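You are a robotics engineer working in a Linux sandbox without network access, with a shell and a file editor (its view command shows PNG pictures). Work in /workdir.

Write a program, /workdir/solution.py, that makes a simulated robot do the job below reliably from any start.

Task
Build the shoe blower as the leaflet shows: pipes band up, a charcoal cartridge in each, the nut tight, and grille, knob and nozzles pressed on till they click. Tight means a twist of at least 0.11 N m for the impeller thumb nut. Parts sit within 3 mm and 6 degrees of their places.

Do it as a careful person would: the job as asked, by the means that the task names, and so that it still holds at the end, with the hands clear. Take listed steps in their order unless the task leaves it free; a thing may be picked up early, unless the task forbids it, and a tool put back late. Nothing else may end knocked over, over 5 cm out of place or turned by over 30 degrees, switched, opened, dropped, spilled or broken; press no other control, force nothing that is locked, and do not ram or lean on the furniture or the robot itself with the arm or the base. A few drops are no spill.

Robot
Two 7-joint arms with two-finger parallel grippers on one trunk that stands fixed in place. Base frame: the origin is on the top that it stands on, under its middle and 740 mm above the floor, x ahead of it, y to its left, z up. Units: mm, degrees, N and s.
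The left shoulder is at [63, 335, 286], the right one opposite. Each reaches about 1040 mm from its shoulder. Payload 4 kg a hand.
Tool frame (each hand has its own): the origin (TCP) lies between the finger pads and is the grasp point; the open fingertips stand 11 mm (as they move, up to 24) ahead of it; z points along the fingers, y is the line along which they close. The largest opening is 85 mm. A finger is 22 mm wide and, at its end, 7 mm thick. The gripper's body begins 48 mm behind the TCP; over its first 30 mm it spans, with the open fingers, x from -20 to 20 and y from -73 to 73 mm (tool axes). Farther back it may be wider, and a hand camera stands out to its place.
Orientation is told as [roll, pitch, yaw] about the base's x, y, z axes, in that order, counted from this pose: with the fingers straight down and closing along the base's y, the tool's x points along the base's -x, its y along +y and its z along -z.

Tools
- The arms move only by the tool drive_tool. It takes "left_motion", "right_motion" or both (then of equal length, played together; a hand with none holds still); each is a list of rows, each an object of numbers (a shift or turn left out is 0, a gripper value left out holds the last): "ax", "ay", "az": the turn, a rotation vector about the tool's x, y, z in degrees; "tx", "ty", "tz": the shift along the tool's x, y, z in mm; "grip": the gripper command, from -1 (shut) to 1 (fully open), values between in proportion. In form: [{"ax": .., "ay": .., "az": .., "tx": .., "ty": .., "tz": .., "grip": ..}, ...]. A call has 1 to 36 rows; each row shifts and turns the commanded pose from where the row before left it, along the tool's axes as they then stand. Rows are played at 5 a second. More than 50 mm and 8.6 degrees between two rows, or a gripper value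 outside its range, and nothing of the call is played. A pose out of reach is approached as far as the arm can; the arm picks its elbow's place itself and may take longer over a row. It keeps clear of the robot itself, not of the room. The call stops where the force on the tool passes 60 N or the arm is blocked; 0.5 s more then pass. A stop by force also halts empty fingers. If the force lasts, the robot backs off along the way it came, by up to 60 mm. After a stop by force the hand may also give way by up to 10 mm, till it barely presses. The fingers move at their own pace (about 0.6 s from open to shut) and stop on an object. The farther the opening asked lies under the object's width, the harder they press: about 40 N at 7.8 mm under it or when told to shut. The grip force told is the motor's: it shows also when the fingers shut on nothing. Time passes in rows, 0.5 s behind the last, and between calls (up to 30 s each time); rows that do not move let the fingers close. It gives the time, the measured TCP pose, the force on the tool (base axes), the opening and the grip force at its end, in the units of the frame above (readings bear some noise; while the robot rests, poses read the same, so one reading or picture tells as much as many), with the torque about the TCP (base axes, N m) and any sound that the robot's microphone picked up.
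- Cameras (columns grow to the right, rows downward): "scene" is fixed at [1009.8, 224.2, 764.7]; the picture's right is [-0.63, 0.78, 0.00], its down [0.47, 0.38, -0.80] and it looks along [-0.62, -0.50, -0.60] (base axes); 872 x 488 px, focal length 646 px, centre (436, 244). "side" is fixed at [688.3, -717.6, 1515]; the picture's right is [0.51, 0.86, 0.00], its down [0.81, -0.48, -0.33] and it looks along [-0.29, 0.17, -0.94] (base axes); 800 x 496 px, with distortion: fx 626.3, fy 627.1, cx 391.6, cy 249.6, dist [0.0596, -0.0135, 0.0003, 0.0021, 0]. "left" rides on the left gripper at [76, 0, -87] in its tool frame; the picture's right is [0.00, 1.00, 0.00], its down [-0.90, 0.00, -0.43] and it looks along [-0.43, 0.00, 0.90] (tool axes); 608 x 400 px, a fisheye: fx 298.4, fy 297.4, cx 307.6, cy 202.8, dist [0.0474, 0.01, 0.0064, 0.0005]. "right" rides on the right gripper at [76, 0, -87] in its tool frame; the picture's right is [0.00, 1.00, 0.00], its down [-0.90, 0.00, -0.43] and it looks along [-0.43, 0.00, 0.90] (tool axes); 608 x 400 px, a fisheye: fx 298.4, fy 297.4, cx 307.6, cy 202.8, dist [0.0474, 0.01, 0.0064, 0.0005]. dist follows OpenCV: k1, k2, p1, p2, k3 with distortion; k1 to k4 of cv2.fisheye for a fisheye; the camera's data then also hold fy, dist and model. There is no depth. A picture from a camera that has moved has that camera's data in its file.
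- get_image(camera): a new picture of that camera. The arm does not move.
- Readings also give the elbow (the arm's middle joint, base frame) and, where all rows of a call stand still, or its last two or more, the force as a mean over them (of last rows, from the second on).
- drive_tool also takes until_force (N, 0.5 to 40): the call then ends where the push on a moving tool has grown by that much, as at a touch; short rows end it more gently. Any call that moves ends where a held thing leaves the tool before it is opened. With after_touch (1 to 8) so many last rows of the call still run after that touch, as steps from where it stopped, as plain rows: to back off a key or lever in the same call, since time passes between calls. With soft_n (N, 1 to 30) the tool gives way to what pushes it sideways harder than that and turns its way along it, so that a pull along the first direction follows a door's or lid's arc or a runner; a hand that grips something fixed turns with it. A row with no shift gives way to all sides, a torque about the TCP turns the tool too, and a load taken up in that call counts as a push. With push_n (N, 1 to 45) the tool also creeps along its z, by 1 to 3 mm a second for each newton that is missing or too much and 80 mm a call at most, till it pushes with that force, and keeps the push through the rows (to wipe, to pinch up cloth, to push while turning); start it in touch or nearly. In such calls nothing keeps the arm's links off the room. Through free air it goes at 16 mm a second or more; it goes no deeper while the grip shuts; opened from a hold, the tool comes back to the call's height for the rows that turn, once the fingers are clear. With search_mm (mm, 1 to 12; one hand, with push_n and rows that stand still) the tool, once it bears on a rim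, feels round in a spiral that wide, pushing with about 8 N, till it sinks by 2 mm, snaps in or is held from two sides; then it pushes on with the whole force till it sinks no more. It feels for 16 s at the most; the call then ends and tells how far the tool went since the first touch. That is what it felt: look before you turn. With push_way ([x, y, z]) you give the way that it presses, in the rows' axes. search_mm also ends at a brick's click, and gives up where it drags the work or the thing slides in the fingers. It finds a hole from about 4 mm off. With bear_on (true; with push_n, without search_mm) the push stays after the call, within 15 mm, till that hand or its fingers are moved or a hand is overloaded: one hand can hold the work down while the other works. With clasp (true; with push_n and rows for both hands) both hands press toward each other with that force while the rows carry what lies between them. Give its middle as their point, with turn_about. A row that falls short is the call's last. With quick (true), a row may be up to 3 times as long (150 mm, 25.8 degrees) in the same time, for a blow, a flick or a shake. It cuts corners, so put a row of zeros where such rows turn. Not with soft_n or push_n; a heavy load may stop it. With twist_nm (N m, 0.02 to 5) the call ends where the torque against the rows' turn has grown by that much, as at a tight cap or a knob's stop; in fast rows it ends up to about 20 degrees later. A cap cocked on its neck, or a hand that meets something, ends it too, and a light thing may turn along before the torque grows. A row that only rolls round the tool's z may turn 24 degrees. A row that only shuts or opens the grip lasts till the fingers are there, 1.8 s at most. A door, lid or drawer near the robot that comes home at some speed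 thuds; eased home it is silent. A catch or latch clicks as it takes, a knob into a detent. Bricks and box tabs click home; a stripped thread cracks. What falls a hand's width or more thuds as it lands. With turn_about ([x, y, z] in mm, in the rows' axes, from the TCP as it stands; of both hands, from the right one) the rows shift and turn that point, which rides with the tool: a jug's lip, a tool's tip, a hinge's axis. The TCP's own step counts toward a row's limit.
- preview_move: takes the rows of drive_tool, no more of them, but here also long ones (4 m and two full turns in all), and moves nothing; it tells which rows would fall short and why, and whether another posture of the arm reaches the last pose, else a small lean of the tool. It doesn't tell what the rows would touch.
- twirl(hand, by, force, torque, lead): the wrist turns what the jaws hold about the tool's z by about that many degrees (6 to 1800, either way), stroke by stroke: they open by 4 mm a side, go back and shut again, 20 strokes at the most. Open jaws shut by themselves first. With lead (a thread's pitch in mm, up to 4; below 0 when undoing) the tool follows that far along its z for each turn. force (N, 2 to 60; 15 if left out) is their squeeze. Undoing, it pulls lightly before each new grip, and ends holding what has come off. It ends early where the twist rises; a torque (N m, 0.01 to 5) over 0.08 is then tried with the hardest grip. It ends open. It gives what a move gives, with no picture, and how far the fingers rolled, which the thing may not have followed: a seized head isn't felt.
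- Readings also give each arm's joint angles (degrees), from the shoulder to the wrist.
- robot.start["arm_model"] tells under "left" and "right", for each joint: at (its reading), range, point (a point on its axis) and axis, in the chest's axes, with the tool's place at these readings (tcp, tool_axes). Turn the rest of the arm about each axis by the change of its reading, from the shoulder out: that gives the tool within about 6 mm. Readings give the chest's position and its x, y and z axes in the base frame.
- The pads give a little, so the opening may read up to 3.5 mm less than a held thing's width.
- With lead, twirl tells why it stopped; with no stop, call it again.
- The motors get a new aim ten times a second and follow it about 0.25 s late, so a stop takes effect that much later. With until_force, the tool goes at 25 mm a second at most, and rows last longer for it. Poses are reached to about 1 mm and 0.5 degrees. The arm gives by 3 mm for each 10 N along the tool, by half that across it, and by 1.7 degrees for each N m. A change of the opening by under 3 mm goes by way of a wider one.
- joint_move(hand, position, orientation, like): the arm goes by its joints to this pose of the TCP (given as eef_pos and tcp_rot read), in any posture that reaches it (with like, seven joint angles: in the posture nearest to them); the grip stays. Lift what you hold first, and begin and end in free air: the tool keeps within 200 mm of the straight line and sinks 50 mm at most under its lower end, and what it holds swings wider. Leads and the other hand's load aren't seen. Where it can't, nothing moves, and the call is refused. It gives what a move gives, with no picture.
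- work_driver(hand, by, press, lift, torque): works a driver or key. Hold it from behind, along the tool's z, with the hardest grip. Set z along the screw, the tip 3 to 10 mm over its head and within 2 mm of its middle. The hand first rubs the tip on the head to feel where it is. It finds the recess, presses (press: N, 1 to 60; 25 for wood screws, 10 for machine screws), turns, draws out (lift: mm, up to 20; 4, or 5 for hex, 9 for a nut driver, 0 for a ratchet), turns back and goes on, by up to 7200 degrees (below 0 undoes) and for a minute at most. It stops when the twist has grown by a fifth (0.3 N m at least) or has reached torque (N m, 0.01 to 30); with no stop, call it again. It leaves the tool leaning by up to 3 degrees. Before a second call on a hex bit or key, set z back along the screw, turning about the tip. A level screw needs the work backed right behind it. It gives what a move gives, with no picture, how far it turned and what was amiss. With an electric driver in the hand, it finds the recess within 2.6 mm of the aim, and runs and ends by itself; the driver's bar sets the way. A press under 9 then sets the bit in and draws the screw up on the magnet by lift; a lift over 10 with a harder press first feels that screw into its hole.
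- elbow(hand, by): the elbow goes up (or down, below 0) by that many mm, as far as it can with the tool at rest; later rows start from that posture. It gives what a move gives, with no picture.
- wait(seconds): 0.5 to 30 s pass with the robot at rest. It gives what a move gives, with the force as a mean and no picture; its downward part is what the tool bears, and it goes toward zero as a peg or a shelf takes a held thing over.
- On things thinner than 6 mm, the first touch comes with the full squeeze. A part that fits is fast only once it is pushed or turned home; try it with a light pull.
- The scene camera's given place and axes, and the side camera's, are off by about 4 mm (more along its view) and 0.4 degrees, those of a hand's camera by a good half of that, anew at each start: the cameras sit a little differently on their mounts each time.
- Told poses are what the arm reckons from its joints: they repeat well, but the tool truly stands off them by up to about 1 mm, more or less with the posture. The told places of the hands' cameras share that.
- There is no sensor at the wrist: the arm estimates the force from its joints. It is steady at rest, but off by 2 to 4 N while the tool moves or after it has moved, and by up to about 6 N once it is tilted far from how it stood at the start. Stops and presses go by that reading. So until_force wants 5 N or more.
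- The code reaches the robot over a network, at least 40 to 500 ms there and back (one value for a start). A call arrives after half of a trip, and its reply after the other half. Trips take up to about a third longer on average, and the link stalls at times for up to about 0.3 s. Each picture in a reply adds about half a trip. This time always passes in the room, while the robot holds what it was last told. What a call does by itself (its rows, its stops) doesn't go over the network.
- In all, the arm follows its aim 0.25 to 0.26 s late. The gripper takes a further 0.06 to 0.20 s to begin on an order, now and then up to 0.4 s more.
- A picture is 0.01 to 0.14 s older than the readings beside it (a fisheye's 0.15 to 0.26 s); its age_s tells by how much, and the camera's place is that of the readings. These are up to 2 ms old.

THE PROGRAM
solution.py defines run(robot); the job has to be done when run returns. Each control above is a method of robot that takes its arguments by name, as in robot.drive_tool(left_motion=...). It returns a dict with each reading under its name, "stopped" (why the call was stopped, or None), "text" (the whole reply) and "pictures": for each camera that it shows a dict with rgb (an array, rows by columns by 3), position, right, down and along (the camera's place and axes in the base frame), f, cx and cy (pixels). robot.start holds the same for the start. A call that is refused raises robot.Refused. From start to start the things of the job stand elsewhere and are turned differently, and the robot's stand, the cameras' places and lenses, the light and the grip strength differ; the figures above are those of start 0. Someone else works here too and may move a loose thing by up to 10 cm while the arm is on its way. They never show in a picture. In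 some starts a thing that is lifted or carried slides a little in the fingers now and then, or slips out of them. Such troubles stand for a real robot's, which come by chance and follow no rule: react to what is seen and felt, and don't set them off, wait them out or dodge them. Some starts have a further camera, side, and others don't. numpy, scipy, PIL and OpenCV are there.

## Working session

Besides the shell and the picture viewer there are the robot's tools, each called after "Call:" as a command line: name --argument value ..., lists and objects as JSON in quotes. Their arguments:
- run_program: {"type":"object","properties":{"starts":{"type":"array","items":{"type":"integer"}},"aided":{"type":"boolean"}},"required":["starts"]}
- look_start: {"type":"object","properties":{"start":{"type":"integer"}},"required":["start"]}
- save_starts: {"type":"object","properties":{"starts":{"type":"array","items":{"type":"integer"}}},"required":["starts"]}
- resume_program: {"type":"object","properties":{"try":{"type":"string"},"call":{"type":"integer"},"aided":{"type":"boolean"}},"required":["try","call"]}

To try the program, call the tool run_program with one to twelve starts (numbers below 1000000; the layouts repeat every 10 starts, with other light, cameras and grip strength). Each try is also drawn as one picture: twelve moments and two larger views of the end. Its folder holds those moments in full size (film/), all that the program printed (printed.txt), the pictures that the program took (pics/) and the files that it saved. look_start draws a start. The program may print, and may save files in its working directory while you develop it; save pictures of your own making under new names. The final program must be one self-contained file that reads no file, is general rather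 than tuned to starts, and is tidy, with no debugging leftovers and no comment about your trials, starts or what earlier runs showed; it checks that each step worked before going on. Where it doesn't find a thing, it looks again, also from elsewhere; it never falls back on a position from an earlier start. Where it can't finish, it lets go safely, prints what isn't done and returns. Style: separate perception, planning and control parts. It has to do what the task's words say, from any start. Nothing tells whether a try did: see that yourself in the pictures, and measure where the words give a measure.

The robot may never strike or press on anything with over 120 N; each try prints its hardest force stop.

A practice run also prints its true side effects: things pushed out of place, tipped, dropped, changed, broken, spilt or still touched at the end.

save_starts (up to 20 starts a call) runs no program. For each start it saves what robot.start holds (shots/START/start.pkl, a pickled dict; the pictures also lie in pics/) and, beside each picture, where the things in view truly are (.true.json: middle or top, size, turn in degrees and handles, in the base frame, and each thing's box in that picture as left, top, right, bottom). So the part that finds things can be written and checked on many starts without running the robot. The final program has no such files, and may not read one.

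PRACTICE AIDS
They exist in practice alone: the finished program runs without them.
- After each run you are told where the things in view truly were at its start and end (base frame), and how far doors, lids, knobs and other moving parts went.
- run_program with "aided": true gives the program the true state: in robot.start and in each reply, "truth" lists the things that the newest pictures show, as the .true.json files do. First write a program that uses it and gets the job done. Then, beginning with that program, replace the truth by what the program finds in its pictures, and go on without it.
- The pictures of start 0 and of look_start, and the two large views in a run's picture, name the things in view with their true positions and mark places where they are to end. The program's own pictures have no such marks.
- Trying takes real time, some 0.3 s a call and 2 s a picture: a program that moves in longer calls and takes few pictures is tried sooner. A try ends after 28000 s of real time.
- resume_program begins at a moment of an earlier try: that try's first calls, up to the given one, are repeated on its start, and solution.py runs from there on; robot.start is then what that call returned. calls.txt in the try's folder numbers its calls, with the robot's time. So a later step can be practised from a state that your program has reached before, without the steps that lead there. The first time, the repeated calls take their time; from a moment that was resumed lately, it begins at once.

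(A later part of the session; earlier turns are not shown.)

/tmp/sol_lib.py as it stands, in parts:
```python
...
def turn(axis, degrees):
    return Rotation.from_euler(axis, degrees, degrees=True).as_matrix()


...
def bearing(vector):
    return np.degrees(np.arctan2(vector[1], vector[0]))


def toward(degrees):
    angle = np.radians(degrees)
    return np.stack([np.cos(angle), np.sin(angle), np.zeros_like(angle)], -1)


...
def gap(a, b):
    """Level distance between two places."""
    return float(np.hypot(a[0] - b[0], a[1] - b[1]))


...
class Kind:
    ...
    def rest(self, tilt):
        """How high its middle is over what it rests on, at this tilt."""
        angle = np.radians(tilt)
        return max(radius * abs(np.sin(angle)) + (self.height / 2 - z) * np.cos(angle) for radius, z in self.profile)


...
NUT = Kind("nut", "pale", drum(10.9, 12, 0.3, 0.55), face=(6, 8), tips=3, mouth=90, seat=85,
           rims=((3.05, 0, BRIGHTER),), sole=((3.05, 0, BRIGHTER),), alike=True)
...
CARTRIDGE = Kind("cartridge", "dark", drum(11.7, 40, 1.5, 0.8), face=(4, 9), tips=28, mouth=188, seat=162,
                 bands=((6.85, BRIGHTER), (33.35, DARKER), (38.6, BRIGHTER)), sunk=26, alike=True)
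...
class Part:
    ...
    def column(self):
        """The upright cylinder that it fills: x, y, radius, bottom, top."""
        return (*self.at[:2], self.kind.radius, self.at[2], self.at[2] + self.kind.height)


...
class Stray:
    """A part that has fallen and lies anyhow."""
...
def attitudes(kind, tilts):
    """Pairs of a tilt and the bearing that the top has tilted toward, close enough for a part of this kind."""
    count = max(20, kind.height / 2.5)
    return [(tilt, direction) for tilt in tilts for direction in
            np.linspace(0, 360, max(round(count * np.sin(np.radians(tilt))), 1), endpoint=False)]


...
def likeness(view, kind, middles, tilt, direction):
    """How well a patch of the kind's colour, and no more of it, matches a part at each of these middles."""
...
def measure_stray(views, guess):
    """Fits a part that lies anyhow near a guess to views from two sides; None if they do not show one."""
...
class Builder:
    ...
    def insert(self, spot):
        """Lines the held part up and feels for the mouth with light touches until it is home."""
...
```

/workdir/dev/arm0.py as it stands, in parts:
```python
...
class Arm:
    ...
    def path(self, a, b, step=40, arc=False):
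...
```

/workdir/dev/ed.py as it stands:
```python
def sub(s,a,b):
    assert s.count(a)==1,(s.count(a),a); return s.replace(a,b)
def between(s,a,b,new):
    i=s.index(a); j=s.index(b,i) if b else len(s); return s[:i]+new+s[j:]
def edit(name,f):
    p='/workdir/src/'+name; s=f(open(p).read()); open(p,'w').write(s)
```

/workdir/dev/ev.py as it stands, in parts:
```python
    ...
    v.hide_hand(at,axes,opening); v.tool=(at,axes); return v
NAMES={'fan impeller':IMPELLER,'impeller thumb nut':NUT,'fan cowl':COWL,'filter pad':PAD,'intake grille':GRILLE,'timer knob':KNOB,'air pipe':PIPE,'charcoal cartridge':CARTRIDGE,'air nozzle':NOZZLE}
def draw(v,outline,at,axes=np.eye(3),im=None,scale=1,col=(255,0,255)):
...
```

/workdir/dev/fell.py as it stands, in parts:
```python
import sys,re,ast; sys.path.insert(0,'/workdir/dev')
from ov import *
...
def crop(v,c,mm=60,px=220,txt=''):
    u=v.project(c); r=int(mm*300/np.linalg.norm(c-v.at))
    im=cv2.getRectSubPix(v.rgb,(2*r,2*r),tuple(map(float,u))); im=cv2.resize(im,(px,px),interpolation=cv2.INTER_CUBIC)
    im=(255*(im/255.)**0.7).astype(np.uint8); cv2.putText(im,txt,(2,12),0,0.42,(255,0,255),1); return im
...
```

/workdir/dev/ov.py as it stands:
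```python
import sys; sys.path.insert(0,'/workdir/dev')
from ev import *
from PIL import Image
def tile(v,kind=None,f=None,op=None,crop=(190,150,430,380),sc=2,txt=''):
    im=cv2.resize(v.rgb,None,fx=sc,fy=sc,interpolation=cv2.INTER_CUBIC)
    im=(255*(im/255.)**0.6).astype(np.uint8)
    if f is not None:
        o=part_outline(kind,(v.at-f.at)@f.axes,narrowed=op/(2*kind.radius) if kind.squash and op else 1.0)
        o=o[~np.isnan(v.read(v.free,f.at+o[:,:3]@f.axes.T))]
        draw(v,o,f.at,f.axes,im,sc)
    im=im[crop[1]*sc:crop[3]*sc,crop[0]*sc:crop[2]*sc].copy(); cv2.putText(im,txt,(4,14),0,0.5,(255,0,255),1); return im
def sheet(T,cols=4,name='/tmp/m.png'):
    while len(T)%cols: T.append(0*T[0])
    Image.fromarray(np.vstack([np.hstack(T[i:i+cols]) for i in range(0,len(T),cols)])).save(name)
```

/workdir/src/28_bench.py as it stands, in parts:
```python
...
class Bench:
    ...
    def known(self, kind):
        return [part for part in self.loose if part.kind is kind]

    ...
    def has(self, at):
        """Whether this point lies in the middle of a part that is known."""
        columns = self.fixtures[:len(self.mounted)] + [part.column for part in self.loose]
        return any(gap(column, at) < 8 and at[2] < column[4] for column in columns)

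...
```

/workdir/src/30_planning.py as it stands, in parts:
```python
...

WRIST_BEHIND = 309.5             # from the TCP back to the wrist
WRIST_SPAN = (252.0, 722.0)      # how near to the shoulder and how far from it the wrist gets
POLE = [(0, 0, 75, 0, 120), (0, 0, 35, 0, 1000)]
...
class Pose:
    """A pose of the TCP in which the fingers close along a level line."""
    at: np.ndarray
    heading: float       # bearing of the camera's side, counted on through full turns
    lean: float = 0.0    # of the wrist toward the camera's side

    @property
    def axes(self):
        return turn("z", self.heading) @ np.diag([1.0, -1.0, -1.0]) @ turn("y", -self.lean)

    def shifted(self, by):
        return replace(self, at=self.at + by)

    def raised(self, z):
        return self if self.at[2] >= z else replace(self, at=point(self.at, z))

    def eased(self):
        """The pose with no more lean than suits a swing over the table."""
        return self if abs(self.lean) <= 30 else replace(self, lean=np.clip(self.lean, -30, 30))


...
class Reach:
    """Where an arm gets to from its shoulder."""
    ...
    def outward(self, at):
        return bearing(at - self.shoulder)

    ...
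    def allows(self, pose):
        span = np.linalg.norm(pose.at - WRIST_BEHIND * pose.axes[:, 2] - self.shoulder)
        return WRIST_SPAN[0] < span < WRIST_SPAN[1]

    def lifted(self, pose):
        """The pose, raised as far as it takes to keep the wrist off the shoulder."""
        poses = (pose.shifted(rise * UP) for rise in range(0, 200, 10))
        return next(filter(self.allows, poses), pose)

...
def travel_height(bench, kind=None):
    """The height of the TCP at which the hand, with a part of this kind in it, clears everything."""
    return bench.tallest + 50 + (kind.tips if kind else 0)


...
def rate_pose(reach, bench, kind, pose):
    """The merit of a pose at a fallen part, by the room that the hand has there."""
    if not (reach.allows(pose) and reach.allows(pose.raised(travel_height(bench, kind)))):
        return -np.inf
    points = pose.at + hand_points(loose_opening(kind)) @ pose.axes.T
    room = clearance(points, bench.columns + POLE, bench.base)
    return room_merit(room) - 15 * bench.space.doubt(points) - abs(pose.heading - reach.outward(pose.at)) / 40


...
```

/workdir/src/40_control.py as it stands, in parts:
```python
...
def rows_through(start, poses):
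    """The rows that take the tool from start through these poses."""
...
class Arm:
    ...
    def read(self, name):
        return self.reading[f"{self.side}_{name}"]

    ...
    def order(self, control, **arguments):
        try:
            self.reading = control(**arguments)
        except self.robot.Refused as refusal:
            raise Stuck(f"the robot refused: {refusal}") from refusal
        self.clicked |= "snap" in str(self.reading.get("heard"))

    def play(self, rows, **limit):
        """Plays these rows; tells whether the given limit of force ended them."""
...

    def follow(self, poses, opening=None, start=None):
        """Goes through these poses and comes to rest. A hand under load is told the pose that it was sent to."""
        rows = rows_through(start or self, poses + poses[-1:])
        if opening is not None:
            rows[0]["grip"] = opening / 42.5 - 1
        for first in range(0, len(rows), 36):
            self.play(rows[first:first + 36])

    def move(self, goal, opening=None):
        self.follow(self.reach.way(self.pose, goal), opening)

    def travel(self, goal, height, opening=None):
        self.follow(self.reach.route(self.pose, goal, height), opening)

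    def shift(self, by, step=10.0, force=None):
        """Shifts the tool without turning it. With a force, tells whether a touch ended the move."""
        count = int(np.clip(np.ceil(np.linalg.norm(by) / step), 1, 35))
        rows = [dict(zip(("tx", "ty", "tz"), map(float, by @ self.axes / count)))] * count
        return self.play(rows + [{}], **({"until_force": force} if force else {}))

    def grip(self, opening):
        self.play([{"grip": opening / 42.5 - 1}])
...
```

```bash
cd /workdir; export OMP_NUM_THREADS=1 OPENBLAS_NUM_THREADS=1
cat > /tmp/e4.py <<'E'
import sys; sys.path.insert(0,'/workdir/dev')
from ed import *
def plan(s):
    s=sub(s,'WRIST_BEHIND = 309.5             # from the TCP back to the wrist\n','UPPER_ARM, FOREARM = 420.9, 314.4\nWRIST_BEHIND = 309.5             # from the TCP back to the wrist\n')
    s=sub(s,'''    def shifted(self, by):''','''    @property
    def wrist(self):
        return self.at - WRIST_BEHIND * self.axes[:, 2]

    def shifted(self, by):''')
    s=between(s,'''        span = np.linalg.norm(pose.at - WRIST''','''    def lifted''','''        return WRIST_SPAN[0] < np.linalg.norm(pose.wrist - self.shoulder) < WRIST_SPAN[1]

    def suits(self, pose):
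        """Whether the arm takes a steeply leaning pose with its elbow up and its joints well off their ends."""
        line = pose.wrist - self.shoulder
        span = np.linalg.norm(line)
        if not WRIST_SPAN[0] + 20 < span < WRIST_SPAN[1] - 10:
            return False
        pitch = np.arccos(line[2] / span) + np.arccos((FOREARM ** 2 + span ** 2 - UPPER_ARM ** 2) / (2 * FOREARM * span))
        forearm = turn("z", bearing(line)) @ turn("y", np.degrees(pitch))
        twist, bend, roll = Rotation.from_matrix(forearm.T @ pose.axes * (-1, -1, 1)).as_euler("ZYZ", degrees=True)
        return abs(twist) < 90 and 15 < bend < 108 and abs(roll) < 162

''')
    s=sub(s,'''    if not (reach.allows(pose) and reach.allows(pose.raised(travel_height(bench, kind)))):
        return -np.inf''','''    if not (reach.suits(pose) and reach.suits(pose.raised(travel_height(bench, kind)))):
        return -np.inf''')
    s=sub(s,'return self if abs(self.lean) <= 30 else replace(self, lean=np.clip(self.lean, -30, 30))','return self if abs(self.lean) <= 30 else replace(self, lean=np.sign(self.lean) * 20)')
    return s
edit('30_planning.py',plan)
def ctl(s):
    s=between(s,'''    def follow(self''','''    def move(self''','''    def follow(self, poses, opening=None, start=None):
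        """Goes through these poses and comes to rest. A hand under load is told the pose that it was sent to."""
        poses, batch = poses + poses[-1:], []
        rows = rows_through(start or self, poses)
        if opening is not None:
            rows[0]["grip"] = opening / 42.5 - 1
        for row, pose in zip(rows, poses):
            batch.append(row)
            if row is rows[-1] or len(batch) >= (36 if pose is pose.eased() else 3):
                self.play(batch)
                batch = []
                if start is None:
                    self.keep_elbow_up()

    def keep_elbow_up(self):
        """Raises the elbow if it has swung aside, as it does when the hand leans steeply."""
        aside = toward(self.reach.outward(self.pose.wrist) + 90)
        if abs((self.read("elbow") - self.reach.shoulder) @ aside) > 75:
            self.order(self.robot.elbow, hand=self.side, by=200)

''')
    return s
edit('40_control.py',ctl)
edit('28_bench.py',lambda s: sub(s,'''        """Whether this point lies in the middle of a part that is known."""''','''        """Whether this point lies within a part that is known."""''').replace('gap(column, at) < 8 and','gap(column, at) < column[2] and'))
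E
python3 /tmp/e4.py; dev/build.sh dev/spy.py
cat > /tmp/v.py <<'E'
import sys; sys.path.insert(0,'/workdir/dev')
from fell import *
R=Reach(np.array([63,-335,286.]))
for d,roll in ((420,100),(320,-60),(520,60),(420,-140),(520,20)):
    pose=replace(R.pose(d,25,170,roll),lean=-62); line=pose.wrist-R.shoulder; span=np.linalg.norm(line)
    pitch = np.arccos(line[2] / span) + np.arccos((FOREARM ** 2 + span ** 2 - UPPER_ARM ** 2) / (2 * FOREARM * span))
    print(d,roll,Rotation.from_matrix((turn("z", bearing(line)) @ turn("y", np.degrees(pitch))).T @ pose.axes * (-1, -1, 1)).as_euler("ZYZ", degrees=True),R.suits(pose))
T=[]
for run,c,ns in (('022_start20',(200,-385,64),(32,33,34,35,36,37)),('022_start20',(215,-410,70),(175,176,177,180,181,184)),('022_start23',(215,-546,16),(133,134,135,136,139,149))):
    for n in ns: T.append(crop(pk(run,n),np.array(c,float),90 if c[2]<20 else 60,300,f'{run[-2:]}:{n}'))
sheet(T,6)
E
python3 /tmp/v.py; grep -E "spotted|measured|^  pic" runs/022_start23/log.txt | awk '/pic 133 /,/pic 161 /' | grep -v pic | cut -c1-150
```

```text
420 100 [  42.64   91.77 -149.08] True
320 -60 [-63.62  65.83 170.58] False
520 60 [  73.76   66.81 -147.11] True
420 -140 [-24.45 118.17 155.86] False
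520 20 [ 138.09   57.32 -175.34] False
      measured None | guess [ 251. -445.   78.] 
      spotted [ 360. -415.   74.]
      measured None | guess [ 360. -415.   74.] 
      spotted
      spotted
      spotted
      spotted [144. -57.  65.] [ 170. -120.   65.] [ 308. -179.   74.]
      measured stray pipe[151. -54.  74.] t0 b0 f9.2 | guess [144. -57.  65.] <pipe [151.0, -54.0] z10.0 t0>
      measured stray pipe[ 176. -114.   74.] t0 b0 f8.7 | guess [ 170. -120.   65.] <pipe [176.0, -114.0] z10.0 t0>
      spotted [121.   9.  65.] [ 171. -117.   65.] [-145.  244.   16.]
      measured stray pipe[127.   6.  74.] t0 b0 f8.7 | guess [121.   9.  65.] <pipe [126.0, 6.0] z10.0 t0>
      spotted
      spotted
      spotted
      spotted [124.   2.  65.] [150. -60.  65.] [ 175. -122.   65.]
      spotted [ 143. -161.   16.] [111. -95.  16.] [ 81. -27.  16.]
      measured None | guess [ 143. -161.   16.] 
      measured None | guess [111. -95.  16.] 
      spotted [ 289. -479.   74.]
      measured None | guess [ 289. -479.   74.] 
```

View /tmp/m.png

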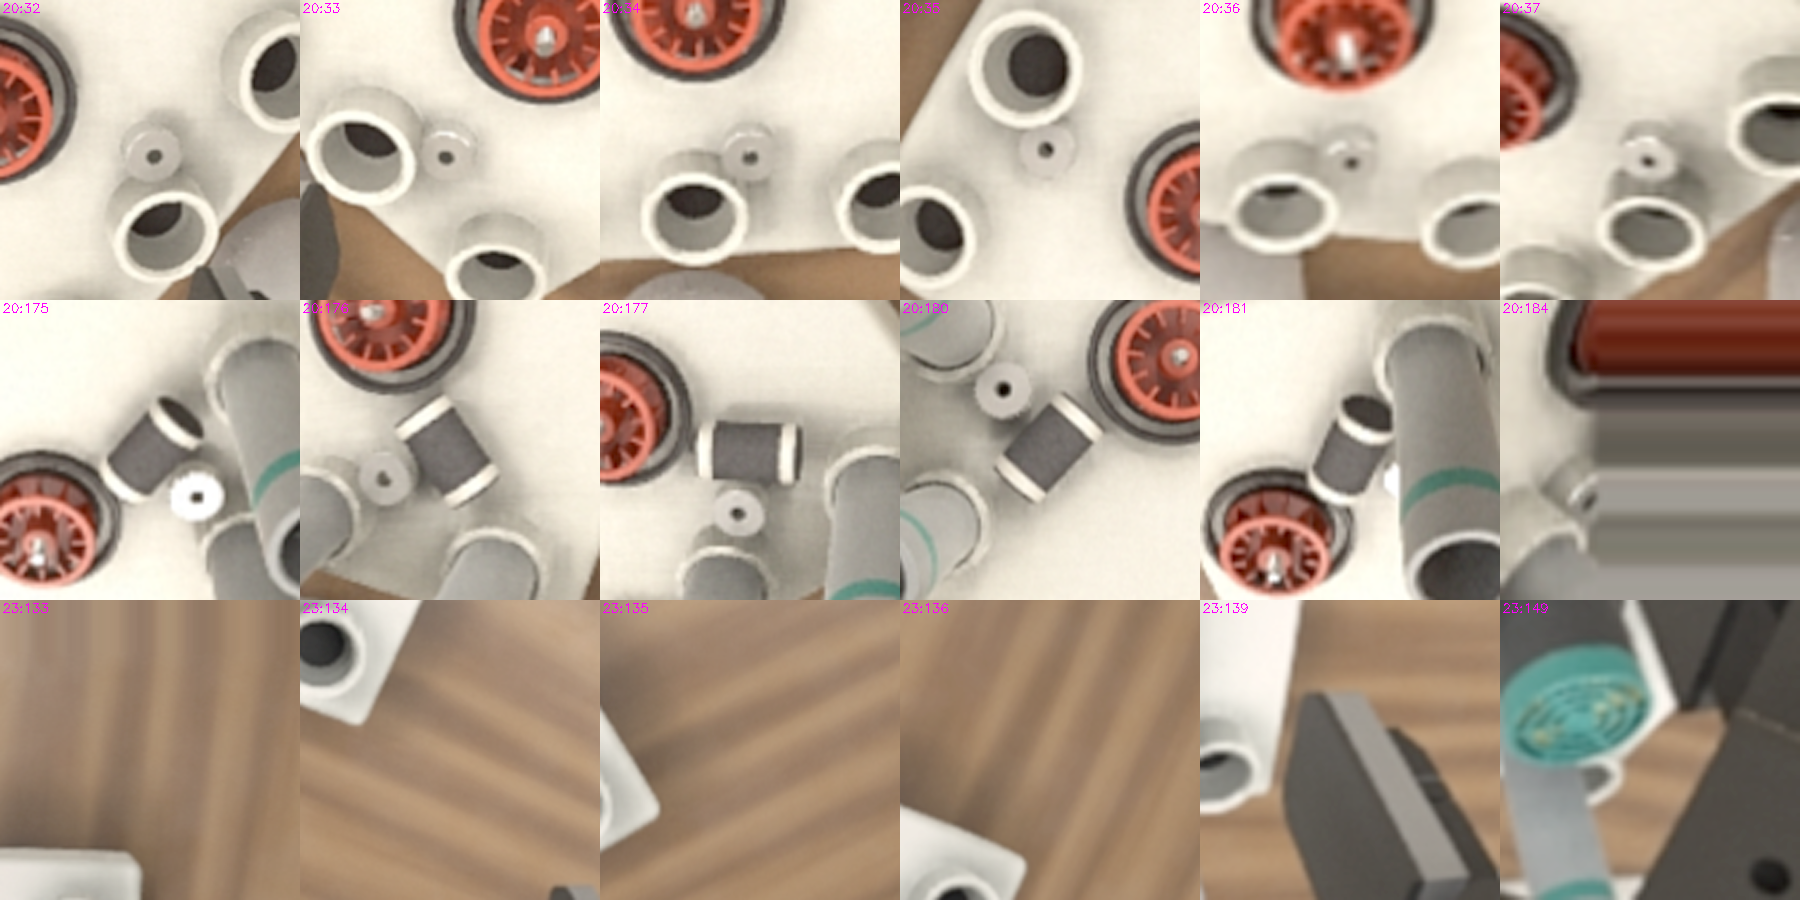

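```bash
cd /workdir; export OMP_NUM_THREADS=1 OPENBLAS_NUM_THREADS=1
grep -E "spotted|measured|^  pic" runs/022_start20/log.txt | awk '/pic 175 /,/pic 199 /' | tr '\n' ' ' | sed 's/  pic \([0-9]*\) call [0-9]*/\n\1/g; s/  */ /g' | grep -E "spot|meas" | cut -c1-150
cat > /tmp/v.py <<'E'
import sys; sys.path.insert(0,'/workdir/dev')
from fell import *
for n in range(126,161):
    for t in pk('022_start23',n).d['truth']:
        if t['name']=='air pipe' and t['tilt']>5: print(n,t['centre'],t['tilt'],end='; ')
print()
c=np.array([215,-410,70.])
for n in (177,180,181):
    v=pk('022_start20',n); print(n,max((likeness(v,CARTRIDGE,c+np.array(list(product(range(-6,7,2),range(-6,7,2),[0]))),*a).max(),a) for a in attitudes(CARTRIDGE,[90])))
print(measure_stray([pk('022_start20',n) for n in (175,176)],Stray(CARTRIDGE,c+3)))
print(measure_stray([pk('022_start20',n) for n in (32,33)],Stray(NUT,np.array([200,-385,64.])+3)))
T=[]
for n in (126,127,128,133,134,135,136,139,140,141): v=pk('022_start23',n); T.append(cv2.resize(v.rgb,None,fx=.6,fy=.6)); cv2.putText(T[-1],str(n),(4,16),0,.6,(255,0,255),2)
sheet(T,5)
E
python3 /tmp/v.py
```

```text
176 measured None | guess [ 168. -435. 188.] <pipe [170.0, -435.0] z58.0 t0> 
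177 spotted [ 214. -409. 70.] 
179 measured None | guess [ 214. -409. 70.] <cartridge [215.0, -410.0] z54.0 t90> <nut [200.0, -385.0] z58.0 t180> 
180 spotted [ 214. -409. 70.] [ 131. -459. 70.] 
182 measured None | guess [ 131. -459. 70.] 
183 spotted [ 214. -410. 70.] [387. 55. 12.] [ 93. -453. 12.] 
185 measured stray cartridge[393. 40. 20.] t0 b0 f0.0 | guess [387. 55. 12.] <cartridge [394.0, 40.0] z0.0 t0> 
186 spotted 
187 spotted 
188 spotted [ 169. -270. 70.] [ 147. -302. 12.] [ 126. -436. 12.] 
190 measured None | guess [ 169. -270. 70.] <pipe [195.0, -281.0] z58.0 t0> 
192 measured None | guess [ 147. -302. 12.] 
193 spotted 
194 spotted 
195 spotted [ 214. -409. 70.] 
196 spotted 
197 spotted 
198 spotted 

177 (np.float64(0.6798218372314901), (90, np.float64(324.0)))
180 (np.float64(0.7237089209955075), (90, np.float64(288.0)))
181 (np.float64(0.6623601786838662), (90, np.float64(54.0)))
Stray(kind=Kind(name='cartridge', colour='dark', profile=((10.2, 0), (11.7, 1.5), (11.7, 39.2), (10.899999999999999, 40)), face=(4, 9), tips=28, mouth=188, seat=162, rims=(), sole=(), bands=((6.85, 1), (33.35, -1), (38.6, 1)), foot=0.0, sunk=26, squash=0.0, clicks=False, alike=True, touch=9.0), middle=array([ 214.71, -408.84,   69.67]), axis=array([-0.74, -0.67,  0.  ]))
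None
```

View /tmp/m.png

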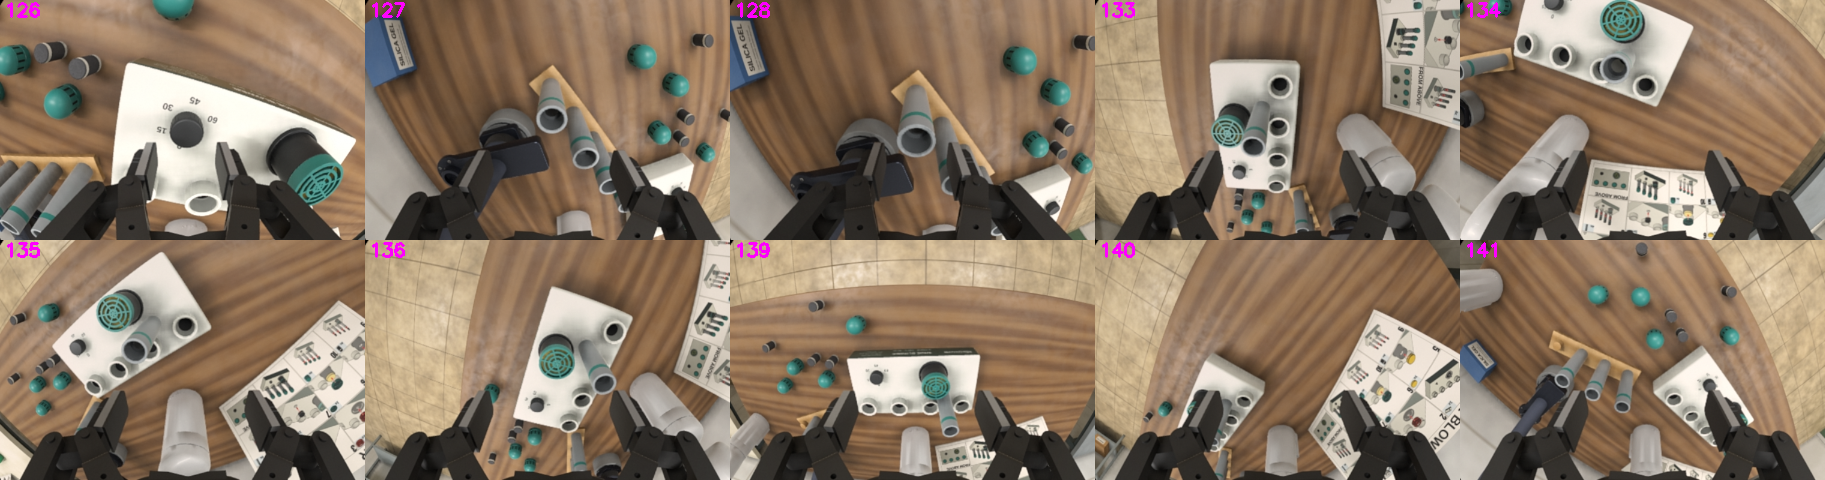

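```bash
cd /workdir; wc -l src/*.py; ls; ls dev
```

```text
   57 src/00_head.py
  165 src/10_kit.py
  494 src/20_perception.py
   99 src/25_strays.py
   78 src/28_bench.py
  282 src/30_planning.py
  136 src/40_control.py
  478 src/50_job.py
 1789 total
__pycache__
bak
dev
pics
runs
shots
solution.py
src
start0
arm0.py
ba_base.py
build.sh
drill.py
dropper.py
ed.py
ev.py
fell.py
geo.py
holds.py
mont.py
ov.py
ovb.py
prof.py
prof2.py
rec.py
seg.sh
spy.py
sum.py
t_base.py
t_base2.py
t_bench.py
t_bias.py
t_detect.py
t_hold.py
t_noz.py
t_plan.py
t_stray.py
vm.py
which.py
x0.py
xlib.py
```

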